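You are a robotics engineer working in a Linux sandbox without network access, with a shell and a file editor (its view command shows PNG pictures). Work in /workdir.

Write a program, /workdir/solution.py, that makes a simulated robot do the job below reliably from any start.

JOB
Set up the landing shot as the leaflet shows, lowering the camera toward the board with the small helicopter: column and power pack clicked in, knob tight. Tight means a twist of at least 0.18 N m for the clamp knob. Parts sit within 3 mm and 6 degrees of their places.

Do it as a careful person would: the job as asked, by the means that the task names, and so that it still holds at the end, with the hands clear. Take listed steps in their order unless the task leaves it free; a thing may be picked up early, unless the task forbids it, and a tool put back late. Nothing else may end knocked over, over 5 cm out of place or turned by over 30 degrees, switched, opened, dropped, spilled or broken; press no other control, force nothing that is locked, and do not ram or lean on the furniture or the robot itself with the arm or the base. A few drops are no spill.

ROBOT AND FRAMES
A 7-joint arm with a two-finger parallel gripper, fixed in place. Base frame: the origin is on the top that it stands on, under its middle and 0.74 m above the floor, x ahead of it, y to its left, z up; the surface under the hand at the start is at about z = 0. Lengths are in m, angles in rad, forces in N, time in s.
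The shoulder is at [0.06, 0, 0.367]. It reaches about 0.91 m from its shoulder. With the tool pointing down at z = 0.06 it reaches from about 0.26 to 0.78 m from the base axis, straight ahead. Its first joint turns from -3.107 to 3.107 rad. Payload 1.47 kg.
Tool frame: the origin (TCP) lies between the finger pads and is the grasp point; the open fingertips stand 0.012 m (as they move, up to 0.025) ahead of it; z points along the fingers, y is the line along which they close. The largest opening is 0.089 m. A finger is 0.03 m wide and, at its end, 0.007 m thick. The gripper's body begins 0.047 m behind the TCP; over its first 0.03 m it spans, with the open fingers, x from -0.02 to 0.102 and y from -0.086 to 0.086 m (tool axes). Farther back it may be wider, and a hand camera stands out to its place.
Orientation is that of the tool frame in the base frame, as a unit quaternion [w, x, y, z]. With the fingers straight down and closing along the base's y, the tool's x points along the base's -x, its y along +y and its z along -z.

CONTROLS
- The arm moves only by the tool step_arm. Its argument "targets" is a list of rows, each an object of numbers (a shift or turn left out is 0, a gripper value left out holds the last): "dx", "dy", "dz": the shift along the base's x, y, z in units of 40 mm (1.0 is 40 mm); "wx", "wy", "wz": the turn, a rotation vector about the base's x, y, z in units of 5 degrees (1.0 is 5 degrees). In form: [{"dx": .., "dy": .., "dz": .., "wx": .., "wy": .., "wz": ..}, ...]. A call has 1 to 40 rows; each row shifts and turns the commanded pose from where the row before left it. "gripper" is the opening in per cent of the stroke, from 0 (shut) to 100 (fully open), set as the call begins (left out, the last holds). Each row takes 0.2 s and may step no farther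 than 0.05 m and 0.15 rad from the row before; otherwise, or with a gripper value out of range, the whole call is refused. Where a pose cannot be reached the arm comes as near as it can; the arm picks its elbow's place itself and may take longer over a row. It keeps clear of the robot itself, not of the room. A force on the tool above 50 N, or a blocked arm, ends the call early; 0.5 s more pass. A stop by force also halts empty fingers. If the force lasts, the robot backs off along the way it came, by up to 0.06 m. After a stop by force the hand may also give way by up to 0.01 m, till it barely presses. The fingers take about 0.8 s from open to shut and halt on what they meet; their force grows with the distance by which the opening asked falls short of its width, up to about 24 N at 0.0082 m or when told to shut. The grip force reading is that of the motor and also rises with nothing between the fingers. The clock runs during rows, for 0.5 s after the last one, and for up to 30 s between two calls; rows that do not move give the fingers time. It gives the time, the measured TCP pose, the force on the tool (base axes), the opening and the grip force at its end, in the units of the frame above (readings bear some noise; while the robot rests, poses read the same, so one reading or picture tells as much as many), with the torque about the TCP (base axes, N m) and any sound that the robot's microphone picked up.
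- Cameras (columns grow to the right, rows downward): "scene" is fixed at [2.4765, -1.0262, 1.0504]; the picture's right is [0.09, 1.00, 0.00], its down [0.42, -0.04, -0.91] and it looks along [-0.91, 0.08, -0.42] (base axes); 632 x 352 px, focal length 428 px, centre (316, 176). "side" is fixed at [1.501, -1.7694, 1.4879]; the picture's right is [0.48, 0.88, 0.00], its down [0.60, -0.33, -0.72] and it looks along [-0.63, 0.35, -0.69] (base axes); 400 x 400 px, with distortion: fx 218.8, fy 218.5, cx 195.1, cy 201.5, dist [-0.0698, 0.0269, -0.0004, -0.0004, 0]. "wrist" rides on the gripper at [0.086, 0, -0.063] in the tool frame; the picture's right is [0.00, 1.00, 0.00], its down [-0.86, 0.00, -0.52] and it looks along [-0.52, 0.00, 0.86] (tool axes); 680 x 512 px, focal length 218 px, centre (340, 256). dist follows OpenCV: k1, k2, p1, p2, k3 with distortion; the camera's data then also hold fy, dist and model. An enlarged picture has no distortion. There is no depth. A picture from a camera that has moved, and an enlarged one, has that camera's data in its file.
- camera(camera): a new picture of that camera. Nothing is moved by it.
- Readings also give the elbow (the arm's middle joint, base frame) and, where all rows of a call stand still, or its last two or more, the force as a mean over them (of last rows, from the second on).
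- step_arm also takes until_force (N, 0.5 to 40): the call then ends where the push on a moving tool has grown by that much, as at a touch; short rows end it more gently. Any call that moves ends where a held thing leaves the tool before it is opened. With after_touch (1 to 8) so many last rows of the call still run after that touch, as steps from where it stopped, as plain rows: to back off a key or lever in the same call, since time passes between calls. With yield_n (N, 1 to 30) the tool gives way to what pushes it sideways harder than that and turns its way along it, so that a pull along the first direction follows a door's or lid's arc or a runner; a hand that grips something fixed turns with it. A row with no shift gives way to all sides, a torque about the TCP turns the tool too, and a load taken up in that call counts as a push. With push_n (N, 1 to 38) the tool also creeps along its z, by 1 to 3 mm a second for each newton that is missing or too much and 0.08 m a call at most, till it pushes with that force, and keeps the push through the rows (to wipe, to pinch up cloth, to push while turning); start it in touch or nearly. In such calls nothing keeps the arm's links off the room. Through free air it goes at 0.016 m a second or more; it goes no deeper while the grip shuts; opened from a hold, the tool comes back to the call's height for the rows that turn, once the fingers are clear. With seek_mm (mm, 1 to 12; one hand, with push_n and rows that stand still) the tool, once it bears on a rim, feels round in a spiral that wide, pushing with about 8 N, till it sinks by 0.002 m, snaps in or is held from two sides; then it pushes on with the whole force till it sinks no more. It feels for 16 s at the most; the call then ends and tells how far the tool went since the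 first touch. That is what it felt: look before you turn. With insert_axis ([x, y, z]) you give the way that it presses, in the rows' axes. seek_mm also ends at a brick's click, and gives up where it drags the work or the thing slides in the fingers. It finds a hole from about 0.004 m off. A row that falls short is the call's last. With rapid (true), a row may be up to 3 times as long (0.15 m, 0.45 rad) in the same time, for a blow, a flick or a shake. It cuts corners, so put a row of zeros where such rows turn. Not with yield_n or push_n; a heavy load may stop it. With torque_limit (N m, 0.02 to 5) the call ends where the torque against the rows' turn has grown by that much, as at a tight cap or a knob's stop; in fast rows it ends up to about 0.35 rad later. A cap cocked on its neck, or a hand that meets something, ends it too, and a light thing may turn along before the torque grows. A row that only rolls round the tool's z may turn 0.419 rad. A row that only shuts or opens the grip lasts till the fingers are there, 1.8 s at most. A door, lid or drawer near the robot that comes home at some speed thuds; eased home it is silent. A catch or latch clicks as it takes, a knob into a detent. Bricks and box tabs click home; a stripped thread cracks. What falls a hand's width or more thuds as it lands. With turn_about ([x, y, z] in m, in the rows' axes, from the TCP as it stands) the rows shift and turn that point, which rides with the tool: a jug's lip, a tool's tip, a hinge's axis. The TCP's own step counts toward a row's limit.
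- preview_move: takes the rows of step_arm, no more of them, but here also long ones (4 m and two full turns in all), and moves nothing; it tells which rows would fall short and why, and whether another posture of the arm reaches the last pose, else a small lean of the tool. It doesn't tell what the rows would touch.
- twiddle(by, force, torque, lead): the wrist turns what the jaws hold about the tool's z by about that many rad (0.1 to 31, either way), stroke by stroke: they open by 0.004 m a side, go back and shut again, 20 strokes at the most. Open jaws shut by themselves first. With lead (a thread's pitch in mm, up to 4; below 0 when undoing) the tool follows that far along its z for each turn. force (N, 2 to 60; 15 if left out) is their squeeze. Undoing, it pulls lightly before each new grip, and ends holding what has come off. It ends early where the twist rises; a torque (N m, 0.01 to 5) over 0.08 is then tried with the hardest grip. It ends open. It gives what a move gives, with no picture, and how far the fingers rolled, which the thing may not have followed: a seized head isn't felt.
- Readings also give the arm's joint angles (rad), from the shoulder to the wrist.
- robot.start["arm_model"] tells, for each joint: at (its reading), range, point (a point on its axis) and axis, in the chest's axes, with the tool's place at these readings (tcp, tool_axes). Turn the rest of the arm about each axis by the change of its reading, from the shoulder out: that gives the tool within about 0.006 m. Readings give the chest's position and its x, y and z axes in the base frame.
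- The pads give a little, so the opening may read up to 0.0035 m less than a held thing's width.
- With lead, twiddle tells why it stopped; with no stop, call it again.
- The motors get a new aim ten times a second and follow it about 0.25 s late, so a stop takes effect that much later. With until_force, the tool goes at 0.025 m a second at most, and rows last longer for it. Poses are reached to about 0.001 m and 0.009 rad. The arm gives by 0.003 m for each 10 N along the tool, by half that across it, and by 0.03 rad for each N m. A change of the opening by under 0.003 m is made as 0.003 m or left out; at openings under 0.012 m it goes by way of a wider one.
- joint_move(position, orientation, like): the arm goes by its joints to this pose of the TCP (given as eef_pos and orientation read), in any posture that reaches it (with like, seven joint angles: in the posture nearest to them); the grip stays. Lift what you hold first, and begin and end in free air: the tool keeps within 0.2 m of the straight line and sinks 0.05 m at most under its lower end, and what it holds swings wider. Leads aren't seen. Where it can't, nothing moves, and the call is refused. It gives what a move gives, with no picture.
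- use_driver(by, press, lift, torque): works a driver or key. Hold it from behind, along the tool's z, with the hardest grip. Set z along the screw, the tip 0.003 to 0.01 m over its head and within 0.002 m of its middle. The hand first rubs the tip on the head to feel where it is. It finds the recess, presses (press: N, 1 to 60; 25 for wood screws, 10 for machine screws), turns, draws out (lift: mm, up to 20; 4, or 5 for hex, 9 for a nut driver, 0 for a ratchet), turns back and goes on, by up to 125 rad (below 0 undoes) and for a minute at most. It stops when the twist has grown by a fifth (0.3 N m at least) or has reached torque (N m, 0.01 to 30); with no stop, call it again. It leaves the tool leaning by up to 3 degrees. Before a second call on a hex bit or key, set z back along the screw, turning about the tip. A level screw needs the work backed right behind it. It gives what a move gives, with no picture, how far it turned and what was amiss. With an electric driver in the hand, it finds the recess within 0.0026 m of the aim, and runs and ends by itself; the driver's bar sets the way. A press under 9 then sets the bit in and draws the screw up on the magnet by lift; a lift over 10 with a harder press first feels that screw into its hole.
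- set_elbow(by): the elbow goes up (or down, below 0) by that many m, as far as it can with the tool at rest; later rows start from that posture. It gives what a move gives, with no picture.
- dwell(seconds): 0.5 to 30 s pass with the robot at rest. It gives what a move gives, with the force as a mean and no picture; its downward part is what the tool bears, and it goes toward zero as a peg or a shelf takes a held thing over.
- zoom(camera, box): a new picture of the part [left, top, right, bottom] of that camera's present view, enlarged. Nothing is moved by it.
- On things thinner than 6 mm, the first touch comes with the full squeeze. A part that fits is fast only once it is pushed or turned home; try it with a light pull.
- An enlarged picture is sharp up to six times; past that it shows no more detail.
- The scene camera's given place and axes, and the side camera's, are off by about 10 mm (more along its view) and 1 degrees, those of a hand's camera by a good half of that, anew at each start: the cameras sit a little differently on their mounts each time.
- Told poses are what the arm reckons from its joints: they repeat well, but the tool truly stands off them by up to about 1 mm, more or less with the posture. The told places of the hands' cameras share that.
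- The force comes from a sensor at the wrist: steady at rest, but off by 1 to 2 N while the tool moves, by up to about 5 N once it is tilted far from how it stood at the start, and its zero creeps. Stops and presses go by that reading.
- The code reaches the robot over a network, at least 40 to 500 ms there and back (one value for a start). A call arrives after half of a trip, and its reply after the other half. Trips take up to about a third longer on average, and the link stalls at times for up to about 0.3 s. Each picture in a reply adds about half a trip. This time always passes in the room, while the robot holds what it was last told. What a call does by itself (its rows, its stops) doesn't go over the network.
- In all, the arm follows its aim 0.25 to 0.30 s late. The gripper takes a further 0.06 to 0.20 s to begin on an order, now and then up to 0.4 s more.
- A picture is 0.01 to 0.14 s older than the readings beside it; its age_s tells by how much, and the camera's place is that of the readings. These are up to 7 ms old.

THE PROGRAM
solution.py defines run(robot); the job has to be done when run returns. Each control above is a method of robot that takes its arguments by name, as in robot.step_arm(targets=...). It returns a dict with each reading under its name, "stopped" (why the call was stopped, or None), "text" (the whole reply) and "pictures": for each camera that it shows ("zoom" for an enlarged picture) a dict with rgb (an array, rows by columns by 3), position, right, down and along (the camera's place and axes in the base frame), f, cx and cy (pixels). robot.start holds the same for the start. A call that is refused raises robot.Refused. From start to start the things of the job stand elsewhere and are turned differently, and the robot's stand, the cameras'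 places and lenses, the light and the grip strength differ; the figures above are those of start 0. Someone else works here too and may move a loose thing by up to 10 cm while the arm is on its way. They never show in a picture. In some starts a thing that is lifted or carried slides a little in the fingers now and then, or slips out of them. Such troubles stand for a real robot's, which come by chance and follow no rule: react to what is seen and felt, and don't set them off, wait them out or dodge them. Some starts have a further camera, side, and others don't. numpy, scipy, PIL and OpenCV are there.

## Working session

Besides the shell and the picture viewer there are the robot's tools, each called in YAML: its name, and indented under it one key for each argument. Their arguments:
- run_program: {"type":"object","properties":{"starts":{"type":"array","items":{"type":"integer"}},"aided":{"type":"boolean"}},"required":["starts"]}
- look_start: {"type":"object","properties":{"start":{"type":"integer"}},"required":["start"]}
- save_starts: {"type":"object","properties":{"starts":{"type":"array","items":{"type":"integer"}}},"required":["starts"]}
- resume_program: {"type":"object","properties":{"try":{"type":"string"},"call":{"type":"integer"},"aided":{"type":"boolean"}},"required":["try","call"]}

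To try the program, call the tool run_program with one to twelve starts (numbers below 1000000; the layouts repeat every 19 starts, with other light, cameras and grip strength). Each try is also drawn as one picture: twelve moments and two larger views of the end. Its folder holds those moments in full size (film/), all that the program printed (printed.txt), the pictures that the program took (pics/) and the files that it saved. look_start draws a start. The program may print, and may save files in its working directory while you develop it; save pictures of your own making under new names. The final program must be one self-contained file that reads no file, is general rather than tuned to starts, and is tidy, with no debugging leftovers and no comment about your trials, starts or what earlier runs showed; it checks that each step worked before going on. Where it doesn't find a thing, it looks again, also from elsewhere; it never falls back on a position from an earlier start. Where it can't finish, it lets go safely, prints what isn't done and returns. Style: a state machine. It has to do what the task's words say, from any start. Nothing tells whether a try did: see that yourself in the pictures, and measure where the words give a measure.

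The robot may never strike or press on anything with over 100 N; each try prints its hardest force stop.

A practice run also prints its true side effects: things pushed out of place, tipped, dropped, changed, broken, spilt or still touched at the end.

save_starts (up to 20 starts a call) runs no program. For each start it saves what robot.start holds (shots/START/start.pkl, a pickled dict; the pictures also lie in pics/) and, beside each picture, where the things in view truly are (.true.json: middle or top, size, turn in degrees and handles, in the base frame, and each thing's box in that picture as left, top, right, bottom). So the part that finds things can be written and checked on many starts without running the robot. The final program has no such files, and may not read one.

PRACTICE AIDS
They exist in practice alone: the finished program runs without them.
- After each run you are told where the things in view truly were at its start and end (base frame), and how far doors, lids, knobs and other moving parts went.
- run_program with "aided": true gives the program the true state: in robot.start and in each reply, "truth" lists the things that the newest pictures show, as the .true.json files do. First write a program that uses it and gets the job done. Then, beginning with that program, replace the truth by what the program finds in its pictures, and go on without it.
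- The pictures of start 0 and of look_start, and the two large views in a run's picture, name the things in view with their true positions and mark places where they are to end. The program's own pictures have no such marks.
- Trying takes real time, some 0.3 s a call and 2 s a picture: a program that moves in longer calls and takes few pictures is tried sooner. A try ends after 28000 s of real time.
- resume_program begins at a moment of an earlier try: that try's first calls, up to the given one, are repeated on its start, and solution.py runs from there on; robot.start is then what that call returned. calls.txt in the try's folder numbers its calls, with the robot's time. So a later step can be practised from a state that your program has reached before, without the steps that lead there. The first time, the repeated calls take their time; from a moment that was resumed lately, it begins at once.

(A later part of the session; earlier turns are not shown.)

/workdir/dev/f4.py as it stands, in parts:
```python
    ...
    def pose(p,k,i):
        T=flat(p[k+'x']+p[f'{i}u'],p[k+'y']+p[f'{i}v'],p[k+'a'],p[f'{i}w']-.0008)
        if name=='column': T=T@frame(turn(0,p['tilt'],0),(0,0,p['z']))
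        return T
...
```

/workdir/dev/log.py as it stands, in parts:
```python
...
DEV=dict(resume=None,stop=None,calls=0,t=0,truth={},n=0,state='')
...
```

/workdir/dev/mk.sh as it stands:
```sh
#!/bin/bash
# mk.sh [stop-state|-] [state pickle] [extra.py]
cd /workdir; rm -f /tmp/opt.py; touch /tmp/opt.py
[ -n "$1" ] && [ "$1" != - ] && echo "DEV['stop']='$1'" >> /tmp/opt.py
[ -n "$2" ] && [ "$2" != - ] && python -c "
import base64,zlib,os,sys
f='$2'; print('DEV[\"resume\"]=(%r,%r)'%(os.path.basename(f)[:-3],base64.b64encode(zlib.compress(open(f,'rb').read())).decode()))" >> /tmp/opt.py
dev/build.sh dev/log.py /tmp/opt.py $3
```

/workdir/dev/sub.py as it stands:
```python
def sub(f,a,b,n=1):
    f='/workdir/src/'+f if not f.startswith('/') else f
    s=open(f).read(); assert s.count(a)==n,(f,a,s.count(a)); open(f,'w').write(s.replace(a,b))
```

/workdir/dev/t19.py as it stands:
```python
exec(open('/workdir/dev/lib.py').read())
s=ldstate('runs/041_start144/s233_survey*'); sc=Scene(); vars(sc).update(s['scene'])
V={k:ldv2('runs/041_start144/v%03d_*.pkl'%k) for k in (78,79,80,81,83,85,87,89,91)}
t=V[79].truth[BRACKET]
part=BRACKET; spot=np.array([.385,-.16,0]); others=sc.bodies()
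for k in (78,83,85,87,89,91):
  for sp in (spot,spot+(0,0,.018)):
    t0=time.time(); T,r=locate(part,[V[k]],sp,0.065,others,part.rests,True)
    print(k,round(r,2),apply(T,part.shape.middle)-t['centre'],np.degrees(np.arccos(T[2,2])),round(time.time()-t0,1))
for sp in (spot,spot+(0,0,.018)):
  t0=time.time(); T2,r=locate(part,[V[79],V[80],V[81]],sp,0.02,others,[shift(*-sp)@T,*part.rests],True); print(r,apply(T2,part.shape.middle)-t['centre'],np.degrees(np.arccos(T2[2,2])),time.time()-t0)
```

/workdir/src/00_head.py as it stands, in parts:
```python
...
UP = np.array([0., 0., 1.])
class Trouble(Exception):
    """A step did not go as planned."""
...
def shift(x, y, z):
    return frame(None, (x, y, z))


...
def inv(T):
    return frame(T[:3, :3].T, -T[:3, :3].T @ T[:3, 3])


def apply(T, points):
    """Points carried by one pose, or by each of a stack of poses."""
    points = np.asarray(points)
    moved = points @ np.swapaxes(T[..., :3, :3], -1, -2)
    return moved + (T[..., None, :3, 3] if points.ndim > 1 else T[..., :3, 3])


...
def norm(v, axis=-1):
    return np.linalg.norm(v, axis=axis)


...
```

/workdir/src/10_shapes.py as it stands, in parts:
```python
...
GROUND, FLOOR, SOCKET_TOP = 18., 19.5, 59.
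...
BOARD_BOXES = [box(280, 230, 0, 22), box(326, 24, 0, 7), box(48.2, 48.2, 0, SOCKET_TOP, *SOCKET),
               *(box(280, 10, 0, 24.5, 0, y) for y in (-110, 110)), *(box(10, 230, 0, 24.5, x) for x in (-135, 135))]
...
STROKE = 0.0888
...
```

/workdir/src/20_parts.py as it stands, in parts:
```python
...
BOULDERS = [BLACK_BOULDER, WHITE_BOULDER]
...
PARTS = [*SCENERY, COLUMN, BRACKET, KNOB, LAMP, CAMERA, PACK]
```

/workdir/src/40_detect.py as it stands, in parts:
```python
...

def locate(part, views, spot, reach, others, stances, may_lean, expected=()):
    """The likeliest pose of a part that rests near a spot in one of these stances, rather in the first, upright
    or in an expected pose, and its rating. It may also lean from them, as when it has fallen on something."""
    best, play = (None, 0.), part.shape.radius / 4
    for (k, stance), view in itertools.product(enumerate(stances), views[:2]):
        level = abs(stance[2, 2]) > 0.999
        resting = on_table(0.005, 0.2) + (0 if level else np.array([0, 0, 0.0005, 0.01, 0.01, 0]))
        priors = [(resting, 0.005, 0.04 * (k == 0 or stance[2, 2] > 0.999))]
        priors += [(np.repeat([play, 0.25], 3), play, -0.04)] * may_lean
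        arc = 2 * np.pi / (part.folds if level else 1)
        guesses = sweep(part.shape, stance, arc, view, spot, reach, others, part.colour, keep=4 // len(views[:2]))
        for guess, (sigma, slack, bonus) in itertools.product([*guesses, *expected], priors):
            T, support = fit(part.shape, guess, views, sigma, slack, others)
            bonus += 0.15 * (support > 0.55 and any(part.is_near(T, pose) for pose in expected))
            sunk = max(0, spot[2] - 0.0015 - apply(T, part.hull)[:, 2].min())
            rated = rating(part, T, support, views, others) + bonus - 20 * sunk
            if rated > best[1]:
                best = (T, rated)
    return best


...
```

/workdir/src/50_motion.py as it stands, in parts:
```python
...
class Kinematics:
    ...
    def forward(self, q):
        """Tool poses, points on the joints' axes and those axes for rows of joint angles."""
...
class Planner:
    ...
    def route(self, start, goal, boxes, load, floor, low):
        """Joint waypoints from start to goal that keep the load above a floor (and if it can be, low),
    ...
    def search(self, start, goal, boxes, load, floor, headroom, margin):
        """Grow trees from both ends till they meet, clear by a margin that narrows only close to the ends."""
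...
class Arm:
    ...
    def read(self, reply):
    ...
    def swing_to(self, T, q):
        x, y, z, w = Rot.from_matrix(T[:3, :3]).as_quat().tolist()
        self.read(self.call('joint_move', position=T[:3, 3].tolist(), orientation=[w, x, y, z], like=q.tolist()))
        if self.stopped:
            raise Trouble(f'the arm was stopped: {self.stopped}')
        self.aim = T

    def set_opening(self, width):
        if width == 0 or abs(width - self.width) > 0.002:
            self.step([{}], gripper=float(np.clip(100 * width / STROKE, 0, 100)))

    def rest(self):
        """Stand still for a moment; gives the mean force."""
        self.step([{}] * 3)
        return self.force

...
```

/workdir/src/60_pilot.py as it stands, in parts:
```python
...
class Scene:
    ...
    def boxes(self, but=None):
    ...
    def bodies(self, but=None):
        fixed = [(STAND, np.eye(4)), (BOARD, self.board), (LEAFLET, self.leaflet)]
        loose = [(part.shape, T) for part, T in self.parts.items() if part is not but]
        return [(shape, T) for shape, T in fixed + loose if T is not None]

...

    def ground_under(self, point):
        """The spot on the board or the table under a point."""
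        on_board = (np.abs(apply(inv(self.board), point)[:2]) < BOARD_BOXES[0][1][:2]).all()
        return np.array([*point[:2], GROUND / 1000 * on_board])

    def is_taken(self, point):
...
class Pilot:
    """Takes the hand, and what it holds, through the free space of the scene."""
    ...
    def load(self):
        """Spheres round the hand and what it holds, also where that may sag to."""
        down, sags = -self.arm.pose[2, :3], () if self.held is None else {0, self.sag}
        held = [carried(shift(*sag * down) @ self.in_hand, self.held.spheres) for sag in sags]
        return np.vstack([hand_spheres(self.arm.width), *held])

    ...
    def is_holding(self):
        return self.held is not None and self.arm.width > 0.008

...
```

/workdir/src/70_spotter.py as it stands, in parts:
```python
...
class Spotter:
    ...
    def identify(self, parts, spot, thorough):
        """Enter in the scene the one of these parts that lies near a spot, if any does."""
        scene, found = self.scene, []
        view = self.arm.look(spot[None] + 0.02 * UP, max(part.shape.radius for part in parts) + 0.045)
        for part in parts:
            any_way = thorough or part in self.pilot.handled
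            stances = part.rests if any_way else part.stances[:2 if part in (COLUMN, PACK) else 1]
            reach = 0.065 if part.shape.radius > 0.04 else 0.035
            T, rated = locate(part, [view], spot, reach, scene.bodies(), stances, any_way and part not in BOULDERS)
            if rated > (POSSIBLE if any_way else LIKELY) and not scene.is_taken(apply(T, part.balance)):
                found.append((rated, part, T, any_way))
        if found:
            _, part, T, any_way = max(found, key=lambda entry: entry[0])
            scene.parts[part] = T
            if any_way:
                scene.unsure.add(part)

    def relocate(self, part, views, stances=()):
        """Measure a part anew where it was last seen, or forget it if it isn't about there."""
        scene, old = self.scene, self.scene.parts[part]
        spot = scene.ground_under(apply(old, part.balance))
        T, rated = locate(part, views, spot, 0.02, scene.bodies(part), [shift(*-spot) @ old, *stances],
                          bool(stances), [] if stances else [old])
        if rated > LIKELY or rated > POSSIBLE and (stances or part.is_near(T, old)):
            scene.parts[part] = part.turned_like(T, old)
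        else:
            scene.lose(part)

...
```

```bash
cd /workdir; cat > /tmp/e.py <<'E'
exec(open('dev/sub.py').read())
D='40_detect.py'
sub(D,'def locate(part, views, spot, reach, others, stances, may_lean, expected=()):','def locate(part, views, scene, spot, reach, stances, may_lean, expected=()):')
sub(D,'    best, play = (None, 0.), part.shape.radius / 4\n','    best, others, play = (None, 0.), scene.bodies(part), part.shape.radius / 4\n')
sub(D,'''            sunk = max(0, spot[2] - 0.0015 - apply(T, part.hull)[:, 2].min())
''','''            corners = apply(T, part.hull)
            sunk = max(0, (scene.ground_under(corners) - corners)[:, 2].max() - 0.0015)
''')
S='70_spotter.py'
sub(S,'locate(part, [view], spot, reach, scene.bodies(), stances, any_way and part not in BOULDERS)','locate(part, [view], scene, spot, reach, stances, any_way)')
sub(S,'''        T, rated = locate(part, views, spot, 0.02, scene.bodies(part), [shift(*-spot) @ old, *stances],
                          bool(stances), [] if stances else [old])''','''        T, rated = locate(part, views, scene, spot, 0.02, [shift(*-spot) @ old, *stances], bool(stances),
                          [] if stances else [old])''')
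sub('60_pilot.py','''    def ground_under(self, point):
        """The spot on the board or the table under a point."""
        on_board = (np.abs(apply(inv(self.board), point)[:2]) < BOARD_BOXES[0][1][:2]).all()
        return np.array([*point[:2], GROUND / 1000 * on_board])
''','''    def ground_under(self, points):
        """The spots on the board or the table under points."""
        on_board = np.abs(apply(inv(self.board), points)[..., :2]) < BOARD_BOXES[0][1][:2] - 0.004
        return points * (1, 1, 0) + GROUND / 1000 * UP * on_board.all(-1, keepdims=True)
''')
E
python /tmp/e.py; sed -i 's/\[V\[k\]\],sp,0.065,others,/[V[k]],sc,sp,0.065,/; s/V\[81\]\],sp,0.02,others,/V[81]],sc,sp,0.02,/; s/(78,83,85,87,89,91):/(78,83,87):/' dev/t19.py; python dev/t19.py
cat > dev/x_drop2.py <<'E'


_RNG=np.random.default_rng(); _TODROP={p for p in PARTS if _RNG.uniform()<(0.25 if p in BOULDERS else 0.6)}
_travel=Pilot.travel
def _t(self,T,q):
    if self.is_holding() and self.held in _TODROP and DEV['state'].startswith('carry'):
        _TODROP.discard(self.held)
        legs=[self.arm.q]+self.planner.route(self.arm.q,q,self.scene.boxes(),self.load(),self.scene.floor,True)
        L=np.cumsum([0]+[norm(b-a)+.1 for a,b in zip(legs,legs[1:])]); u=_RNG.uniform(0.05,0.8)*L[-1]; k=np.searchsorted(L,u)
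        stop=legs[k-1]+(legs[k]-legs[k-1])*(u-L[k-1])/(L[k]-L[k-1])
        for qq in legs[1:k]+[stop]: self.arm.swing_to(self.planner.kin.forward(qq)[0][0],qq)
        at=apply(self.arm.pose@self.in_hand,self.held.balance)
        self.arm.set_opening(min(STROKE,self.arm.width+0.03)); self.arm.rest(); self.arm.set_opening(0)
        raise Trouble('DROP %s at %s'%(self.held.name,np.round(1000*apply(inv(self.scene.board),at))))
    return _travel(self,T,q)
Pilot.travel=_t
E
dev/mk.sh - - dev/x_drop2.py
```

```text
78 0.72 [ 0.0001  0.0004 -0.0005] 162.77098968671402 6.2
78 0.73 [ 0.0001  0.0003 -0.0004] 162.7548864277076 6.3
83 0.61 [ 0.0009 -0.0027  0.0006] 17.055432970175996 6.3
83 0.74 [ 0.001  -0.0029  0.    ] 162.56276646558976 6.7
87 0.3 [-0.0043  0.0044  0.0033] 23.07169787387878 6.7
87 0.46 [0.0026 0.0009 0.0035] 15.414709007463989 6.8
0.6724281817734624 [-0.0004  0.      0.0005] 162.32629460640064 11.035261631011963
0.6723957249406552 [-0.0004  0.      0.0005] 162.32536727312487 11.754411220550537
2135 solution.py
```

run_program:
  starts: [148,149,150,151,152,153,155,156,158,159,160,161]
  aided: true

```text
start 148: the program ran to its end; ended at 1790 s after 823 calls; force stops 10, the hardest at 62 N; side effects: ls camera was dropped, not set down; ls column was dropped, not set down; ls arm was dropped, not set down; picture: runs/042_start148/film.png
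truly, at the start (base frame, m): black boulder middle [0.315, 0.054, 0.015], turned 56.0 degrees; white boulder middle [0.106, 0.259, 0.015], turned 84.0 degrees; small helicopter middle [0.248, 0.178, 0.035], turned 132.0 degrees; camera bracket middle [0.742, 0.355, 0.009], turned 67.0 degrees; ring lamp middle [0.65, 0.074, 0.017], turned 88.0 degrees; descent camera middle [0.616, 0.191, 0.038], turned -113.0 degrees; column middle [0.231, 0.389, 0.015], turned -134.0 degrees; clamp knob middle [0.449, 0.135, 0.009], turned 109.0 degrees; power pack middle [0.778, 0.251, 0.01], turned -119.0 degrees; camera rig leaflet middle [0.407, 0.568, 0.133], turned 0.0 degrees
truly, at the end (base frame, m): black boulder middle [0.334, 0.249, 0.033], turned -2.0 degrees; white boulder middle [0.499, 0.304, 0.033], turned -11.0 degrees; small helicopter middle [0.385, 0.236, 0.041], turned -24.0 degrees; camera bracket middle [0.425, 0.31, 0.168], turned 4.0 degrees; ring lamp middle [0.428, 0.264, 0.171], turned 95.0 degrees; descent camera middle [0.445, 0.316, 0.059], turned -144.0 degrees; column middle [0.421, 0.369, 0.105], turned 180.0 degrees; clamp knob middle [0.421, 0.368, 0.186], turned 149.0 degrees; power pack middle [0.778, 0.251, 0.01], turned -119.0 degrees; camera rig leaflet middle [0.408, 0.575, 0.133], turned -1.0 degrees
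carry: DROP column at [-92. 110. 155.]
carry: DROP bracket at [112.  46. 218.]
carry: DROP camera at [ 81. -42. 246.]
carry: the arm was stopped: the force on the tool passed its limit at 50 N (the readings are from after the stop); the commanded pose is now the measured one
carry: the arm was stopped: the force on the tool passed its limit at 50 N (the readings are from after the stop); the commanded pose is now the measured one
carry: the arm was stopped: the force on the tool passed its limit at 50 N (the readings are from after the stop); the commanded pose is now the measured one
carry: the arm was stopped: the force on the tool passed its limit at 62 N (the readings are from after the stop); the commanded pose is now the measured one
set_down: something is under the helicopter
set_down: something is under the helicopter
set_down: something is under the helicopter
carry: the arm was stopped: the force on the tool passed its limit at 51 N (the readings are from after the stop); the commanded pose is now the measured one
carry: it found no way there; nothing moved
carry: the arm was stopped: the force on the tool passed its limit at 52 N (the readings are from after the stop); the commanded pose is now the measured one
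carry: the arm was stopped: the force on the tool passed its limit at 51 N (the readings are from after the stop); the commanded pose is now the measured one
recover: the arm was stopped: stopped in row 2: the held thing left the tool; the commanded pose is now the measured one
carry: the arm was stopped: the force on the tool passed its limit at 50 N (the readings are from after the stop); the commanded pose is now the measured one
carry: the arm was stopped: the force on the tool passed its limit at 50 N (the readings are from after the stop); the commanded pose is now the measured one
align: the arm was stopped: stopped in row 2: the force on the tool passed its limit at 54 N (the readings are from after the stop); the commanded pose is now the measured one
recover: the arm was stopped: stopped in row 2: the held thing left the tool; the commanded pose is now the measured one
choose: no way to grasp the helicopter
Not done: helicopter, camera, power pack
end t 1789.5 calls 810 cpu 439 troubles 20

start 149: the program ran to its end; ended at 459 s after 376 calls; force stops 23, the hardest at 68 N; side effects: ls column on the floor; ls camera on the floor; picture: runs/042_start149/film.png
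truly, at the start (base frame, m): black boulder middle [0.602, 0.305, 0.015], turned -141.0 degrees; white boulder middle [0.601, 0.472, 0.015], turned -70.0 degrees; small helicopter middle [0.756, 0.347, 0.035], turned -97.0 degrees; camera bracket middle [0.38, -0.193, 0.009], turned 93.0 degrees; ring lamp middle [0.214, -0.205, 0.017], turned -113.0 degrees; descent camera middle [0.393, 0.38, 0.038], turned -38.0 degrees; column middle [0.656, 0.247, 0.086], turned -151.0 degrees; clamp knob middle [0.247, 0.199, 0.009], turned 49.0 degrees
truly, at the end (base frame, m): black boulder middle [0.471, 0.26, 0.033], turned -136.0 degrees; white boulder middle [0.387, 0.096, 0.033], turned -137.0 degrees; small helicopter middle [0.421, 0.187, 0.053], turned 45.0 degrees; camera bracket middle [0.38, -0.193, 0.009], turned 93.0 degrees; ring lamp middle [0.214, -0.205, 0.017], turned -113.0 degrees; descent camera middle [0.15, -0.217, -0.718], turned 26.0 degrees; column middle [0.132, 0.638, -0.725], turned -36.0 degrees; clamp knob middle [0.247, 0.199, 0.009], turned 49.0 degrees; power pack middle [0.155, 0.231, 0.01], turned -92.0 degrees
in row 3: the force on the tool passed its limit at 54 N (the readings are from after the stop); the commanded pose is now the measured one
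set_down: the arm was stopped: stopped in row 3: the force on the tool passed its limit at 68 N (the readings are from after the stop); the commanded pose is now the measured one
set_down: the arm was stopped: stopped in row 3: the force on the tool passed its limit at 56 N (the readings are from after the stop); the commanded pose is now the measured one
set_down: the arm was stopped: stopped in row 3: the force on the tool passed its limit at 63 N (the readings are from after the stop); the commanded pose is now the measured one
set_down: the arm was stopped: stopped in row 2: the force on the tool passed its limit at 50 N (the readings are from after the stop); the commanded pose is now the measured one
set_down: the arm was stopped: stopped in row 2: the force on the tool passed its limit at 50 N (the readings are from after the stop); the commanded pose is now the measured one
set_down: the arm was stopped: stopped in row 3: the force on the tool passed its limit at 57 N (the readings are from after the stop); the commanded pose is now the measured one
set_down: the arm was stopped: stopped in row 3: the force on the tool passed its limit at 66 N (the readings are from after the stop); the commanded pose is now the measured one
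set_down: the arm was stopped: stopped in row 3: the force on the tool passed its limit at 54 N (the readings are from after the stop); the commanded pose is now the measured one
set_down: the arm was stopped: stopped in row 3: the force on the tool passed its limit at 64 N (the readings are from after the stop); the commanded pose is now the measured one
set_down: the arm was stopped: stopped in row 3: the force on the tool passed its limit at 54 N (the readings are from after the stop); the commanded pose is now the measured one
set_down: the arm was stopped: stopped in row 3: the force on the tool passed its limit at 55 N (the readings are from after the stop); the commanded pose is now the measured one
set_down: the arm was stopped: stopped in row 3: the arm was blocked; the commanded pose is now the measured one
set_down: the arm was stopped: stopped in row 3: the force on the tool passed its limit at 54 N (the readings are from after the stop); the commanded pose is now the measured one
Not done: column, bracket, knob, lamp, camera, power pack
end t 458.7 calls 376 cpu 82 troubles 30

start 150: the program ran to its end; ended at 997 s after 437 calls; force stops 0; side effects: none; picture: runs/042_start150/film.png
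truly, at the start (base frame, m): black boulder middle [0.313, 0.035, 0.015], turned 18.0 degrees; small helicopter middle [0.227, 0.214, 0.035], turned 9.0 degrees; camera bracket middle [0.777, 0.224, 0.009], turned -83.0 degrees; ring lamp middle [0.608, -0.018, 0.017], turned 24.0 degrees; descent camera middle [0.802, -0.028, 0.038], turned 21.0 degrees; column middle [0.291, 0.312, 0.015], turned 16.0 degrees; clamp knob middle [0.638, 0.065, 0.009], turned 179.0 degrees; power pack middle [0.691, 0.144, 0.01], turned 106.0 degrees
truly, at the end (base frame, m): white boulder middle [0.559, 0.204, 0.033], turned 2.0 degrees; small helicopter middle [0.471, 0.165, 0.053], turned 0.0 degrees; camera bracket middle [0.47, 0.211, 0.167], turned 0.0 degrees; ring lamp middle [0.47, 0.165, 0.171], turned 44.0 degrees; descent camera middle [0.91, 0.162, 0.022], turned -64.0 degrees; column middle [0.47, 0.27, 0.104], turned 90.0 degrees; power pack middle [0.691, 0.144, 0.01], turned 106.0 degrees
carry: DROP helicopter at [-44.  -5. 130.]
carry: DROP column at [-95. 141. 180.]
carry: DROP lamp at [  85. -109.  196.]
carry: DROP camera at [ 254. -125.  210.]
choose: no way to grasp the camera
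choose: no way to grasp the camera
choose: no way to grasp the camera
choose: no way to grasp the camera
choose: no way to grasp the camera
choose: no way to grasp the camera
choose: no way to grasp the camera
choose: no way to grasp the camera
choose: no way to grasp the camera
choose: no way to grasp the camera
choose: no way to grasp the camera
Not done: camera, power pack
end t 996.6 calls 436 cpu 261 troubles 15

start 151: the program ran to its end; ended at 1151 s after 527 calls; force stops 0; side effects: none; picture: runs/042_start151/film.png
truly, at the start (base frame, m): black boulder middle [0.275, -0.013, 0.015], turned 52.0 degrees; white boulder middle [0.154, 0.009, 0.015], turned 74.0 degrees; small helicopter middle [0.199, 0.198, 0.035], turned -166.0 degrees; camera bracket middle [0.723, 0.305, 0.009], turned 94.0 degrees; ring lamp middle [0.483, -0.043, 0.017], turned -15.0 degrees; descent camera middle [0.817, 0.052, 0.038], turned 170.0 degrees; column middle [0.147, 0.343, 0.015], turned -88.0 degrees; clamp knob middle [0.438, 0.059, 0.009], turned -94.0 degrees; power pack middle [0.361, 0.331, 0.01], turned 169.0 degrees
truly, at the end (base frame, m): black boulder middle [0.333, 0.15, 0.033], turned 0.0 degrees; white boulder middle [0.507, 0.205, 0.033], turned 0.0 degrees; small helicopter middle [0.421, 0.165, 0.053], turned 180.0 degrees; camera bracket middle [0.42, 0.211, 0.167], turned 0.0 degrees; ring lamp middle [0.42, 0.165, 0.171], turned 90.0 degrees; descent camera middle [0.421, 0.165, 0.194], turned 180.0 degrees; column middle [0.42, 0.27, 0.104], turned 180.0 degrees; clamp knob middle [0.42, 0.27, 0.185], turned -68.0 degrees; power pack middle [0.421, 0.165, 0.235], turned 179.0 degrees
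carry: DROP column at [-300.  179.  102.]
carry: DROP knob at [  21. -134.  245.]
carry: DROP lamp at [  45. -110.  215.]
carry: DROP camera at [ 200. -103.  199.]
The landing shot is set up.
end t 1145.1 calls 523 cpu 165 troubles 4

start 152: the program ran to its end; ended at 1387 s after 697 calls; force stops 0; side effects: none; picture: runs/042_start152/film.png
truly, at the start (base frame, m): black boulder middle [0.264, 0.121, 0.015], turned 32.0 degrees; white boulder middle [0.185, 0.054, 0.015], turned 82.0 degrees; small helicopter middle [0.52, 0.024, 0.035], turned 128.0 degrees; camera bracket middle [0.811, 0.166, 0.009], turned 110.0 degrees; ring lamp middle [0.717, -0.036, 0.017], turned -70.0 degrees; descent camera middle [0.818, -0.063, 0.038], turned 114.0 degrees; column middle [0.238, 0.257, 0.015], turned -33.0 degrees; clamp knob middle [0.628, 0.052, 0.009], turned -167.0 degrees; power pack middle [0.698, 0.245, 0.01], turned -92.0 degrees
truly, at the end (base frame, m): black boulder middle [0.433, 0.149, 0.033], turned -1.0 degrees; white boulder middle [0.608, 0.205, 0.033], turned 0.0 degrees; small helicopter middle [0.521, 0.165, 0.053], turned -180.0 degrees; camera bracket middle [0.52, 0.211, 0.167], turned 0.0 degrees; ring lamp middle [0.52, 0.165, 0.171], turned -48.0 degrees; descent camera middle [0.521, 0.165, 0.194], turned 0.0 degrees; column middle [0.52, 0.27, 0.104], turned 90.0 degrees; clamp knob middle [0.52, 0.27, 0.185], turned -151.0 degrees; power pack middle [0.714, 0.335, 0.01], turned -147.0 degrees; camera rig leaflet middle [0.575, 0.463, 0.133], turned -5.0 degrees
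carry: DROP column at [-29.  22. 183.]
carry: DROP bracket at [133.  19. 191.]
carry: DROP camera at [ 171. -109.  252.]
The power pack does not show.
choose: no way to grasp the power pack
choose: no way to grasp the power pack
choose: no way to grasp the power pack
choose: no way to grasp the power pack
choose: no way to grasp the power pack
choose: no way to grasp the power pack
choose: no way to grasp the power pack
choose: no way to grasp the power pack
Not done: power pack
end t 1386.2 calls 692 cpu 276 troubles 11

start 153: the program ran to its end; ended at 1768 s after 560 calls; force stops 1, the hardest at 50 N; side effects: none; picture: runs/042_start153/film.png
truly, at the start (base frame, m): black boulder middle [0.238, 0.651, 0.015], turned -82.0 degrees; white boulder middle [0.068, 0.678, 0.015], turned -50.0 degrees; small helicopter middle [0.314, 0.625, 0.035], turned 100.0 degrees; camera bracket middle [0.365, 0.145, 0.009], turned -6.0 degrees; ring lamp middle [0.271, 0.205, 0.017], turned -102.0 degrees; descent camera middle [0.089, 0.302, 0.038], turned -51.0 degrees; column middle [0.098, 0.536, 0.015], turned 54.0 degrees; clamp knob middle [0.235, 0.031, 0.009], turned -118.0 degrees
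truly, at the end (base frame, m): black boulder middle [0.249, 0.518, 0.033], turned -92.0 degrees; white boulder middle [0.305, 0.342, 0.033], turned -91.0 degrees; small helicopter middle [0.264, 0.43, 0.053], turned 90.0 degrees; camera bracket middle [0.311, 0.43, 0.164], turned -90.0 degrees; ring lamp middle [0.271, 0.205, 0.017], turned -102.0 degrees; descent camera middle [0.089, 0.302, 0.038], turned -51.0 degrees; column middle [0.37, 0.43, 0.104], turned -90.0 degrees; clamp knob middle [0.37, 0.43, 0.186], turned 3.0 degrees; power pack middle [0.477, 0.21, 0.01], turned -63.0 degrees; camera rig leaflet middle [0.542, 0.511, 0.133], turned -97.0 degrees
carry: DROP helicopter at [-108.    3.  129.]
carry: DROP knob at [395.  16. 110.]
tighten: the knob does not get tight
tighten: the knob does not get tight
tighten: the knob does not get tight
tighten: the knob does not get tight
tighten: the knob does not get tight
tighten: the knob does not get tight
tighten: the knob does not get tight
tighten: the knob does not get tight
tighten: the knob does not get tight
tighten: the knob does not get tight
tighten: the knob does not get tight
Not done: knob, lamp, camera, power pack
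end t 1767.9 calls 559 cpu 173 troubles 13

start 155: the program ran to its end; ended at 492 s after 268 calls; force stops 0; side effects: none; picture: runs/042_start155/film.png
truly, at the start (base frame, m): black boulder middle [0.26, 0.067, 0.015], turned -11.0 degrees; white boulder middle [0.226, -0.011, 0.015], turned 47.0 degrees; small helicopter middle [0.249, 0.185, 0.035], turned 97.0 degrees; camera bracket middle [0.676, -0.005, 0.009], turned -169.0 degrees; ring lamp middle [0.696, 0.159, 0.017], turned 142.0 degrees; descent camera middle [0.595, 0.036, 0.038], turned 84.0 degrees; column middle [0.111, 0.277, 0.015], turned -157.0 degrees; clamp knob middle [0.374, -0.013, 0.009], turned -158.0 degrees; power pack middle [0.341, 0.048, 0.01], turned 12.0 degrees; camera rig leaflet middle [0.507, 0.443, 0.133], turned 1.0 degrees
truly, at the end (base frame, m): black boulder middle [0.332, 0.15, 0.033], turned 0.0 degrees; white boulder middle [0.508, 0.206, 0.033], turned -2.0 degrees; small helicopter middle [0.228, 0.28, 0.021], turned 32.0 degrees; camera bracket middle [0.676, -0.005, 0.009], turned -169.0 degrees; ring lamp middle [0.696, 0.159, 0.017], turned 142.0 degrees; descent camera middle [0.595, 0.036, 0.038], turned 84.0 degrees; column middle [0.111, 0.277, 0.015], turned -156.0 degrees; clamp knob middle [0.374, -0.013, 0.009], turned -158.0 degrees; power pack middle [0.341, 0.048, 0.01], turned 12.0 degrees; camera rig leaflet middle [0.507, 0.443, 0.133], turned 1.0 degrees
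pick: the arm was stopped: stopped in row 4: the held thing left the tool; the commanded pose is now the measured one
carry: DROP helicopter at [-135.   -5.  127.]
choose: no way to grasp the helicopter
choose: no way to grasp the helicopter
choose: no way to grasp the helicopter
choose: no way to grasp the helicopter
choose: no way to grasp the helicopter
choose: no way to grasp the helicopter
choose: no way to grasp the helicopter
choose: no way to grasp the helicopter
choose: no way to grasp the helicopter
choose: no way to grasp the helicopter
choose: no way to grasp the helicopter
Not done: helicopter, column, bracket, knob, lamp, camera, power pack
end t 492.3 calls 265 cpu 202 troubles 13

start 156: the program ran to its end; ended at 1249 s after 573 calls; force stops 0; side effects: none; picture: runs/042_start156/film.png
truly, at the start (base frame, m): black boulder middle [0.25, 0.105, 0.015], turned 46.0 degrees; white boulder middle [0.171, 0.1, 0.015], turned 83.0 degrees; small helicopter middle [0.287, 0.378, 0.035], turned -77.0 degrees; camera bracket middle [0.723, 0.335, 0.009], turned 92.0 degrees; ring lamp middle [0.722, 0.232, 0.017], turned 58.0 degrees; descent camera middle [0.659, 0.07, 0.038], turned -177.0 degrees; column middle [0.198, 0.28, 0.015], turned 10.0 degrees; clamp knob middle [0.65, 0.138, 0.009], turned -96.0 degrees; power pack middle [0.731, 0.412, 0.01], turned -174.0 degrees; camera rig leaflet middle [0.47, 0.564, 0.133], turned 0.0 degrees
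truly, at the end (base frame, m): black boulder middle [0.383, 0.237, 0.033], turned 31.0 degrees; white boulder middle [0.563, 0.31, 0.033], turned 17.0 degrees; small helicopter middle [0.452, 0.276, 0.053], turned -97.0 degrees; camera bracket middle [0.47, 0.311, 0.167], turned 0.0 degrees; ring lamp middle [0.47, 0.265, 0.171], turned 46.0 degrees; descent camera middle [0.521, 0.33, 0.044], turned 134.0 degrees; column middle [0.47, 0.37, 0.104], turned -90.0 degrees; clamp knob middle [0.47, 0.37, 0.185], turned 47.0 degrees; power pack middle [0.706, 0.277, 0.01], turned -80.0 degrees; camera rig leaflet middle [0.47, 0.564, 0.133], turned 0.0 degrees
carry: DROP black boulder at [-144. -156.   93.]
carry: DROP power pack at [256.  35.  91.]
carry: DROP column at [-158.  -32.  150.]
carry: DROP knob at [ 17.  64. 255.]
carry: DROP lamp at [234. -81. 131.]
carry: DROP camera at [ 27. -44. 281.]
choose: no way to grasp the camera
choose: no way to grasp the camera
choose: no way to grasp the camera
choose: no way to grasp the camera
choose: no way to grasp the camera
choose: no way to grasp the camera
choose: no way to grasp the camera
choose: no way to grasp the camera
choose: no way to grasp the camera
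choose: no way to grasp the camera
choose: no way to grasp the camera
Not done: camera, power pack
end t 1249.0 calls 571 cpu 320 troubles 17

start 158: the program ran to its end; ended at 1157 s after 523 calls; force stops 0; side effects: none; picture: runs/042_start158/film.png
truly, at the start (base frame, m): black boulder middle [0.379, -0.031, 0.015], turned 27.0 degrees; small helicopter middle [0.19, 0.195, 0.035], turned -26.0 degrees; camera bracket middle [0.762, 0.076, 0.009], turned -175.0 degrees; ring lamp middle [0.755, 0.203, 0.017], turned -157.0 degrees; descent camera middle [0.873, 0.206, 0.038], turned -85.0 degrees; column middle [0.456, 0.063, 0.015], turned 4.0 degrees; clamp knob middle [0.645, 0.001, 0.009], turned -96.0 degrees; power pack middle [0.64, 0.307, 0.01], turned -74.0 degrees; camera rig leaflet middle [0.47, 0.464, 0.133], turned 0.0 degrees
truly, at the end (base frame, m): black boulder middle [0.384, 0.151, 0.033], turned 0.0 degrees; white boulder middle [0.558, 0.205, 0.033], turned 0.0 degrees; small helicopter middle [0.469, 0.164, 0.053], turned 5.0 degrees; camera bracket middle [0.47, 0.211, 0.167], turned 0.0 degrees; ring lamp middle [0.47, 0.165, 0.171], turned -170.0 degrees; descent camera middle [0.477, 0.219, 0.044], turned -84.0 degrees; column middle [0.47, 0.27, 0.104], turned -180.0 degrees; clamp knob middle [0.47, 0.27, 0.185], turned -79.0 degrees; power pack middle [0.64, 0.307, 0.01], turned -74.0 degrees; camera rig leaflet middle [0.47, 0.464, 0.133], turned 0.0 degrees
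pick: the fingers missed the helicopter
carry: DROP column at [  -1. -244.   87.]
carry: DROP bracket at [295. -40. 157.]
carry: DROP lamp at [200.  15. 194.]
carry: DROP camera at [ 75.   7. 266.]
choose: no way to grasp the camera
choose: no way to grasp the camera
choose: no way to grasp the camera
choose: no way to grasp the camera
choose: no way to grasp the camera
choose: no way to grasp the camera
choose: no way to grasp the camera
choose: no way to grasp the camera
choose: no way to grasp the camera
choose: no way to grasp the camera
choose: no way to grasp the camera
Not done: camera, power pack
end t 1156.5 calls 519 cpu 322 troubles 16

start 159: the program ran to its end; ended at 1077 s after 499 calls; force stops 0; side effects: none; picture: runs/042_start159/film.png
truly, at the start (base frame, m): black boulder middle [0.254, 0.114, 0.015], turned 44.0 degrees; white boulder middle [0.105, 0.245, 0.015], turned 46.0 degrees; small helicopter middle [0.135, 0.408, 0.035], turned 104.0 degrees; camera bracket middle [0.7, 0.375, 0.009], turned -103.0 degrees; ring lamp middle [0.641, 0.173, 0.017], turned -87.0 degrees; descent camera middle [0.772, 0.276, 0.038], turned 111.0 degrees; column middle [0.328, 0.422, 0.015], turned 9.0 degrees; clamp knob middle [0.553, 0.147, 0.009], turned 93.0 degrees; power pack middle [0.785, 0.043, 0.01], turned -94.0 degrees
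truly, at the end (base frame, m): black boulder middle [0.383, 0.25, 0.033], turned -1.0 degrees; white boulder middle [0.558, 0.305, 0.033], turned 0.0 degrees; small helicopter middle [0.47, 0.265, 0.053], turned 0.0 degrees; camera bracket middle [0.47, 0.311, 0.167], turned 0.0 degrees; ring lamp middle [0.47, 0.266, 0.171], turned -67.0 degrees; descent camera middle [0.47, 0.266, 0.194], turned 1.0 degrees; column middle [0.47, 0.37, 0.104], turned 180.0 degrees; clamp knob middle [0.47, 0.37, 0.185], turned 102.0 degrees; power pack middle [0.47, 0.266, 0.236], turned 180.0 degrees; camera rig leaflet middle [0.47, 0.564, 0.133], turned 0.0 degrees
carry: DROP black boulder at [-61. -99.  98.]
carry: DROP knob at [  84. -150.  175.]
carry: DROP lamp at [ 170. -122.  123.]
carry: DROP power pack at [ 269. -240.  102.]
The landing shot is set up.
end t 1071.4 calls 498 cpu 161 troubles 4

start 160: the program ran to its end; ended at 1854 s after 609 calls; force stops 0; side effects: none; picture: runs/042_start160/film.png
truly, at the start (base frame, m): white boulder middle [0.263, 0.004, 0.015], turned 47.0 degrees; small helicopter middle [0.335, 0.331, 0.035], turned -64.0 degrees; camera bracket middle [0.829, 0.256, 0.009], turned 74.0 degrees; ring lamp middle [0.731, 0.091, 0.017], turned 44.0 degrees; descent camera middle [0.846, 0.08, 0.038], turned 76.0 degrees; column middle [0.414, 0.075, 0.015], turned -178.0 degrees; clamp knob middle [0.632, 0.038, 0.009], turned -179.0 degrees; power pack middle [0.72, 0.213, 0.01], turned 89.0 degrees
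truly, at the end (base frame, m): black boulder middle [0.434, 0.2, 0.033], turned 0.0 degrees; white boulder middle [0.617, 0.26, 0.033], turned -21.0 degrees; small helicopter middle [0.521, 0.214, 0.06], turned -150.0 degrees; camera bracket middle [0.52, 0.261, 0.164], turned 0.0 degrees; ring lamp middle [0.731, 0.091, 0.017], turned 44.0 degrees; descent camera middle [0.846, 0.08, 0.038], turned 76.0 degrees; column middle [0.52, 0.32, 0.104], turned 180.0 degrees; clamp knob middle [0.52, 0.32, 0.186], turned 71.0 degrees; power pack middle [0.72, 0.213, 0.01], turned 89.0 degrees; camera rig leaflet middle [0.52, 0.513, 0.133], turned 0.0 degrees
carry: it found no way there; nothing moved
carry: it found no way there; nothing moved
carry: DROP bracket at [ 43.  23. 246.]
carry: DROP knob at [ 14.  57. 256.]
tighten: the knob does not get tight
tighten: the knob does not get tight
tighten: the knob does not get tight
tighten: the knob does not get tight
tighten: the knob does not get tight
tighten: the knob does not get tight
tighten: the knob does not get tight
tighten: the knob does not get tight
tighten: the knob does not get tight
tighten: the knob does not get tight
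Not done: knob, lamp, camera, power pack
end t 1854.3 calls 603 cpu 201 troubles 14

start 161: the program ran to its end; ended at 958 s after 463 calls; force stops 0; side effects: none; picture: runs/042_start161/film.png
truly, at the start (base frame, m): black boulder middle [0.59, 0.28, 0.015], turned -108.0 degrees; white boulder middle [0.47, 0.399, 0.015], turned -62.0 degrees; small helicopter middle [0.731, 0.237, 0.035], turned 136.0 degrees; camera bracket middle [0.464, -0.29, 0.009], turned 62.0 degrees; ring lamp middle [0.31, -0.133, 0.017], turned -25.0 degrees; descent camera middle [0.309, 0.094, 0.038], turned 105.0 degrees; column middle [0.414, 0.359, 0.015], turned 141.0 degrees; clamp knob middle [0.217, -0.063, 0.009], turned 110.0 degrees; power pack middle [0.261, 0.038, 0.01], turned 66.0 degrees
truly, at the end (base frame, m): black boulder middle [0.543, 0.189, 0.033], turned -136.0 degrees; white boulder middle [0.459, 0.027, 0.033], turned -135.0 degrees; small helicopter middle [0.492, 0.116, 0.053], turned 45.0 degrees; camera bracket middle [0.525, 0.084, 0.167], turned -135.0 degrees; ring lamp middle [0.493, 0.117, 0.171], turned 14.0 degrees; descent camera middle [0.494, 0.117, 0.194], turned 46.0 degrees; column middle [0.566, 0.042, 0.104], turned -135.0 degrees; clamp knob middle [0.566, 0.042, 0.185], turned -73.0 degrees; power pack middle [0.493, 0.117, 0.236], turned 45.0 degrees; camera rig leaflet middle [0.678, -0.094, 0.133], turned -131.0 degrees
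carry: DROP helicopter at [-194.   38.  125.]
carry: DROP camera at [ 51. -80. 264.]
pick: the arm was stopped: stopped in row 6: the held thing left the tool; the commanded pose is now the measured one
carry: DROP power pack at [ 197. -138.   98.]
The landing shot is set up.
end t 954.1 calls 461 cpu 164 troubles 4
```

```bash
cd /workdir; python - <<'E'
import glob,re,collections
n=0
for f in sorted(glob.glob('runs/0[2-4]*_start*/trace.txt')):
    L=open(f).read().split('\n')
    if not L[0].startswith('== find_board'): continue
    n+=1; st=''; picks=0
    for l in L:
        if l.startswith('=='): st=l.split()[1]; picks+=st.startswith('pick')
        if 'left the tool' in l and l.startswith('   #') and not f.startswith('runs/042_start148'): print(f[5:17],st,picks,re.search(r'-> (\[.*?\])',l).group(1),l.split()[1], re.findall(r'row \d+',l))
print(n)
E
```

```text
028_start10/ carry_white-boulder 2 [621.7  50.1 156.6] joint_move []
028_start4/t pick_column 5 [194.1 278.8  75.3] step_arm ['row 5']
028_start4/t pick_column 6 [195.1 278.6 116.4] step_arm ['row 8']
029_start10/ pick_helicopter 4 [166.  318.1 136.1] step_arm ['row 6']
029_start10/ pick_camera 11 [886.8  -9.9 135.2] step_arm ['row 6']
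029_start11/ pick_helicopter 3 [ 512.5 -514.9  131.8] step_arm ['row 5']
030_start14/ carry_white-boulder 2 [389.  196.9 184.2] joint_move []
030_start15/ pick_helicopter 4 [248.7 175.6 136.2] step_arm ['row 6']
030_start15/ pick_camera 10 [615.3 190.6 135.9] step_arm ['row 7']
030_start16/ carry_power-pack 10 [298.7 378.1 120.4] joint_move []
030_start17/ carry_white-boulder 2 [594.  322.9 345.5] joint_move []
032_start102 pick_column 4 [306.2 418.2  96.3] step_arm ['row 6']
032_start104 carry_column 4 [392.7 350.9 206.9] joint_move []
032_start105 pick_camera 9 [885.1  -9.9 129.9] step_arm ['row 6']
032_start109 carry_white-boulder 2 [433.2  15.6 125.2] joint_move []
035_start110 pick_camera 8 [615.1 190.6 138.5] step_arm ['row 7']
035_start114 pick_white-boulder 3 [610.1 206.9  88.1] step_arm ['row 4']
035_start115 pick_bracket 7 [371.6 203.  117.5] step_arm ['row 8']
036_start109 pick_column 4 [303.9   8.2 116.4] step_arm ['row 8']
036_start109 pick_power-pack 10 [430.8  77.5 114.6] step_arm ['row 8']
036_start115 pick_power-pack 9 [463.4 202.6  74.5] step_arm ['row 5']
036_start119 carry_bracket 8 [ 325.9 -384.3  180.2] joint_move []
036_start121 carry_helicopter 3 [282.6 383.5 169.9] joint_move []
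036_start124 pick_camera 10 [886.4  -7.9 126.4] step_arm ['row 6']
037_start130 pick_white-boulder 2 [601.4 474.3  68.4] step_arm ['row 4']
040_start142 recover_white-boulder 2 [465.9  27.7  85.6] step_arm ['row 3']
040_start142 pick_white-boulder 3 [462.2  27.5  78.3] step_arm ['row 3']
040_start144 carry_column 4 [ 619.9 -235.   205.2] joint_move []
041_start144 carry_bracket 7 [ 397.  -232.4  199.6] joint_move []
042_start155 pick_white-boulder 2 [224.8 -11.4  70.8] step_arm ['row 4']
042_start161 pick_camera 10 [266.3 213.   96.1] step_arm ['row 6']
109
```

```bash
cd /workdir; head -c 1500 runs/042_start149/printed.txt; grep -n -A45 "== pick_column" runs/042_start149/trace.txt | cut -c1-210 | head -70
```

```text
carry: DROP column at [-165.  106.  146.]
align: the arm was stopped: stopped in row 3: the force on the tool passed its limit at 59 N (the readings are from after the stop); the commanded pose is now the measured one
align: the arm was stopped: stopped in row 4: the force on the tool passed its limit at 57 N (the readings are from after the stop); the commanded pose is now the measured one
set_down: the arm was stopped: stopped in row 4: the force on the tool passed its limit at 56 N (the readings are from after the stop); the commanded pose is now the measured one
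set_down: the arm was stopped: stopped in row 3: the force on the tool passed its limit at 60 N (the readings are from after the stop); the commanded pose is now the measured one
set_down: the arm was stopped: stopped in row 3: the force on the tool passed its limit at 50 N (the readings are from after the stop); the commanded pose is now the measured one
set_down: something is under the column
set_down: something is under the column
set_down: something is under the column
set_down: the arm was stopped: stopped in row 4: the arm was blocked; the commanded pose is now the measured one
set_down: the arm was stopped: stopped in row 4: the force on the tool passed its limit at 59 N (the readings are from after the stop); the commanded pose is now the measured one
set_down: the arm was stopped: stopped in row 3: the arm was blocked; the commanded pose is now the measured one
set_down: the arm was stopped: stopped in ro235:== pick_column t 266.9 call 177 cpu 61
236-   #178 step_arm 6 [  -1.8    4.1 -106.1]  -> [632.9 293.7 117.6] F [ 0.5  0.5 -0.1] T [-90.  30. -80.] w 43.9 
237-  locate v070_pick_column column 0.93 err [ 0.3 -1.2  0.1] 179.0
238-   #181 step_arm 1 [-0.9 -1.3  0.1]  -> [631.4 292.2 117.1] F [ 0.6  0.5 -0.3] T [-100.   40.  -90.] w 43.9 
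239-   #182 step_arm 11 [ 18.4 -34.3 -38.8] {'until_force': 5} -> [649.7 257.7  78.5] F [ 0.4  0.4 -0.6] T [-130.   10.  -70.] w 43.9 
240-   #183 step_arm 1 [0 0 0] {'gripper': 0.0} -> [650.  257.6  79. ] F [ 0.2  0.4 -0.3] T [-150.   70.  -60.] w 22.0 
241-   #184 step_arm 8 [ 0.   0.  87.3]  -> [649.9 257.9 166.5] F [ 0.5  0.4 -3.4] T [-80.  50. -80.] w 22.0 
242-== carry_column t 277.1 call 184 cpu 62
243-  held v071_carry_column sup 0.82 0.84 2 change [-0.6  1.2 -0.3] [ 0.5  0.2 -0. ] err [-0.1 -0.5  0.3] -180.0
244-   #186 swing [630.5 217.6 168.3] [0.65, 0.87, -0.06, 1.32, -0.68, 1.32, -0.89] off 0.02
245-   #187 step_arm 1 [0 0 0] {'gripper': 58.559} -> [630.6 217.8 169.4] F [ 0.7  0.5 -1.1] T [-110.   60.  -80.] w 51.5 heard: thud
246-   #188 step_arm 3 [0 0 0]  -> [630.6 217.9 169.4] F [ 0.6  0.4 -0.5] T [-120.   50.  -70.] w 51.5 
247-   #189 step_arm 1 [0 0 0] {'gripper': 0.0} -> [631.2 217.9 170. ] F [1.  0.6 1. ] T [-110.   40.  -80.] w 14.0 
248-  TROUBLE DROP column at [-165.  106.  146.]
249-== recover_column t 282.3 call 189 cpu 62
250-   #190 step_arm 3 [0 0 0]  -> [631.2 217.9 170. ] F [1.1 0.6 2.1] T [-130.   30.  -80.] w 14.0 
251-   #191 step_arm 2 [ 0.  0. 12.]  -> [630.3 217.6 180.3] F [ 0.6  0.5 -3.4] T [-140.   50.  -80.] w 14.0 
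252-== carry_column t 284.6 call 191 cpu 62
253-  held v072_carry_column sup 0.13 0.48 53 change [ 14.8 -60.5   9.1] [-28.   -7.   -0.6] err [  5.  -33.   89.8] 179.3
254-   #193 swing [517.  135.2 218.6] [0.34, 0.35, 0.0, 1.88, -0.12, 1.19, -0.38] off 0.0
255-   #194 swing [519.1 136.5 187.7] [0.34, 0.4, 0.0, 1.9, -0.12, 1.11, -0.37] off 0.01
256-== align_column t 288.5 call 194 cpu 63
257-  held v073_align_column sup 0.4 0.75 21 change [-20.3 -19.1  13.1] [-8.4  9.   0. ] err [-42.3 -42.9  84.6] 
258-  seat v073_align_column sup 0.68 change [0.6 0.8 0.1] -0.1
259-   #196 step_arm 4 [  7.1   6.9 -24. ]  -> [532.3 147.8 184.7] F [-8.1  1.3 37.8] T [480. 320. 100.] w 14.0 
260-  held v074_align_column sup 0.59 0.72 21 change [-2.  -1.4 -3.5] [ 3.9 -3.6 -0.1] err [-46.7 -47.5  67.2] -179.3
261-  seat v074_align_column sup 0.75 change [0.1 0.5 0.5] -0.0
262-   #198 step_arm 4 [ -0.3   2.4 -25.3]  -> [535.2 152.8 185.2] F [ 0.  -0.4  0. ] T [-120.  180.    0.] w 14.0 stopped in row 3: the force on the tool passed its limit at 59 N (the readings are from after t
263-  TROUBLE the arm was stopped: stopped in row 3: the force on the tool passed its limit at 59 N (the readings are from after the stop); the commanded pose is now the measured one
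264-== recover_column t 292.5 call 198 cpu 64
265-   #199 step_arm 3 [0 0 0]  -> [535.2 152.5 185.2] F [ 0.2 -0.6 -0.2] T [-100.   90.  -10.] w 14.0 
266-   #200 step_arm 2 [ 0.  0. 12.]  -> [535.5 153.3 196.3] F [ 0.5  0.  -3.3] T [-30. 110. -10.] w 14.0 
267-== carry_column t 294.7 call 200 cpu 64
268-  held v075_carry_column sup 0.59 0.67 21 change [-0.8 -1.1  0.6] [-4.8  4.7  0. ] err [-40.4 -39.2  70.2] -179.2
269-   #202 swing [525.4 142.5 186. ] [0.27, 0.28, 0.03, 2.1, -0.04, 0.8, -0.45] off 0.03
270-== align_column t 296.2 call 202 cpu 65
271-  held v076_align_column sup 0.63 0.64 2 change [ 0. -0. -0.] [ 0. -0.  0.] err [-41.6 -40.5  69. ] -179.6
272-  seat v076_align_column sup 0.74 change [0.5 0.6 0.3] -0.0
273-   #204 step_arm 3 [  0.5   0.6 -21.7]  -> [532.2 148.7 185.1] F [-5.3  1.8 29.5] T [280. 280.  60.] w 14.0 
274-  held v077_align_column sup 0.58 0.62 2 change [2.3 1.7 2. ] [ 1.  -1.2  0. ] err [-38.  -38.9  69.9] 
275-  seat v077_align_column sup 0.78 change [0.1 0.6 0.1] -0.0
276-   #206 step_arm 4 [ -7.5  -5.5 -24. ]  -> [534.1 149.4 185.2] F [-0.1 -0.2 -0.6] T [-160.  170.    0.] w 14.0 stopped in row 4: the force on the tool passed its limit at 57 N (the readings are from after t
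277-  TROUBLE the arm was stopped: stopped in row 4: the force on the tool passed its limit at 57 N (the readings are from after the stop); the commanded pose is now the measured one
278-== recover_column t 299.4 call 206 cpu 65
279-   #207 step_arm 3 [0 0 0]  -> [534.  149.2 185.2] F [ 0.1 -0.1 -0.5] T [-60.  20. -10.] w 14.0 
280-   #208 step_arm 2 [ 0.  0. 12.]  -> [534.  149.1 197.1] F [ 0.4  0.1 -3.3] T [-60.  90.   0.] w 14.0 
```

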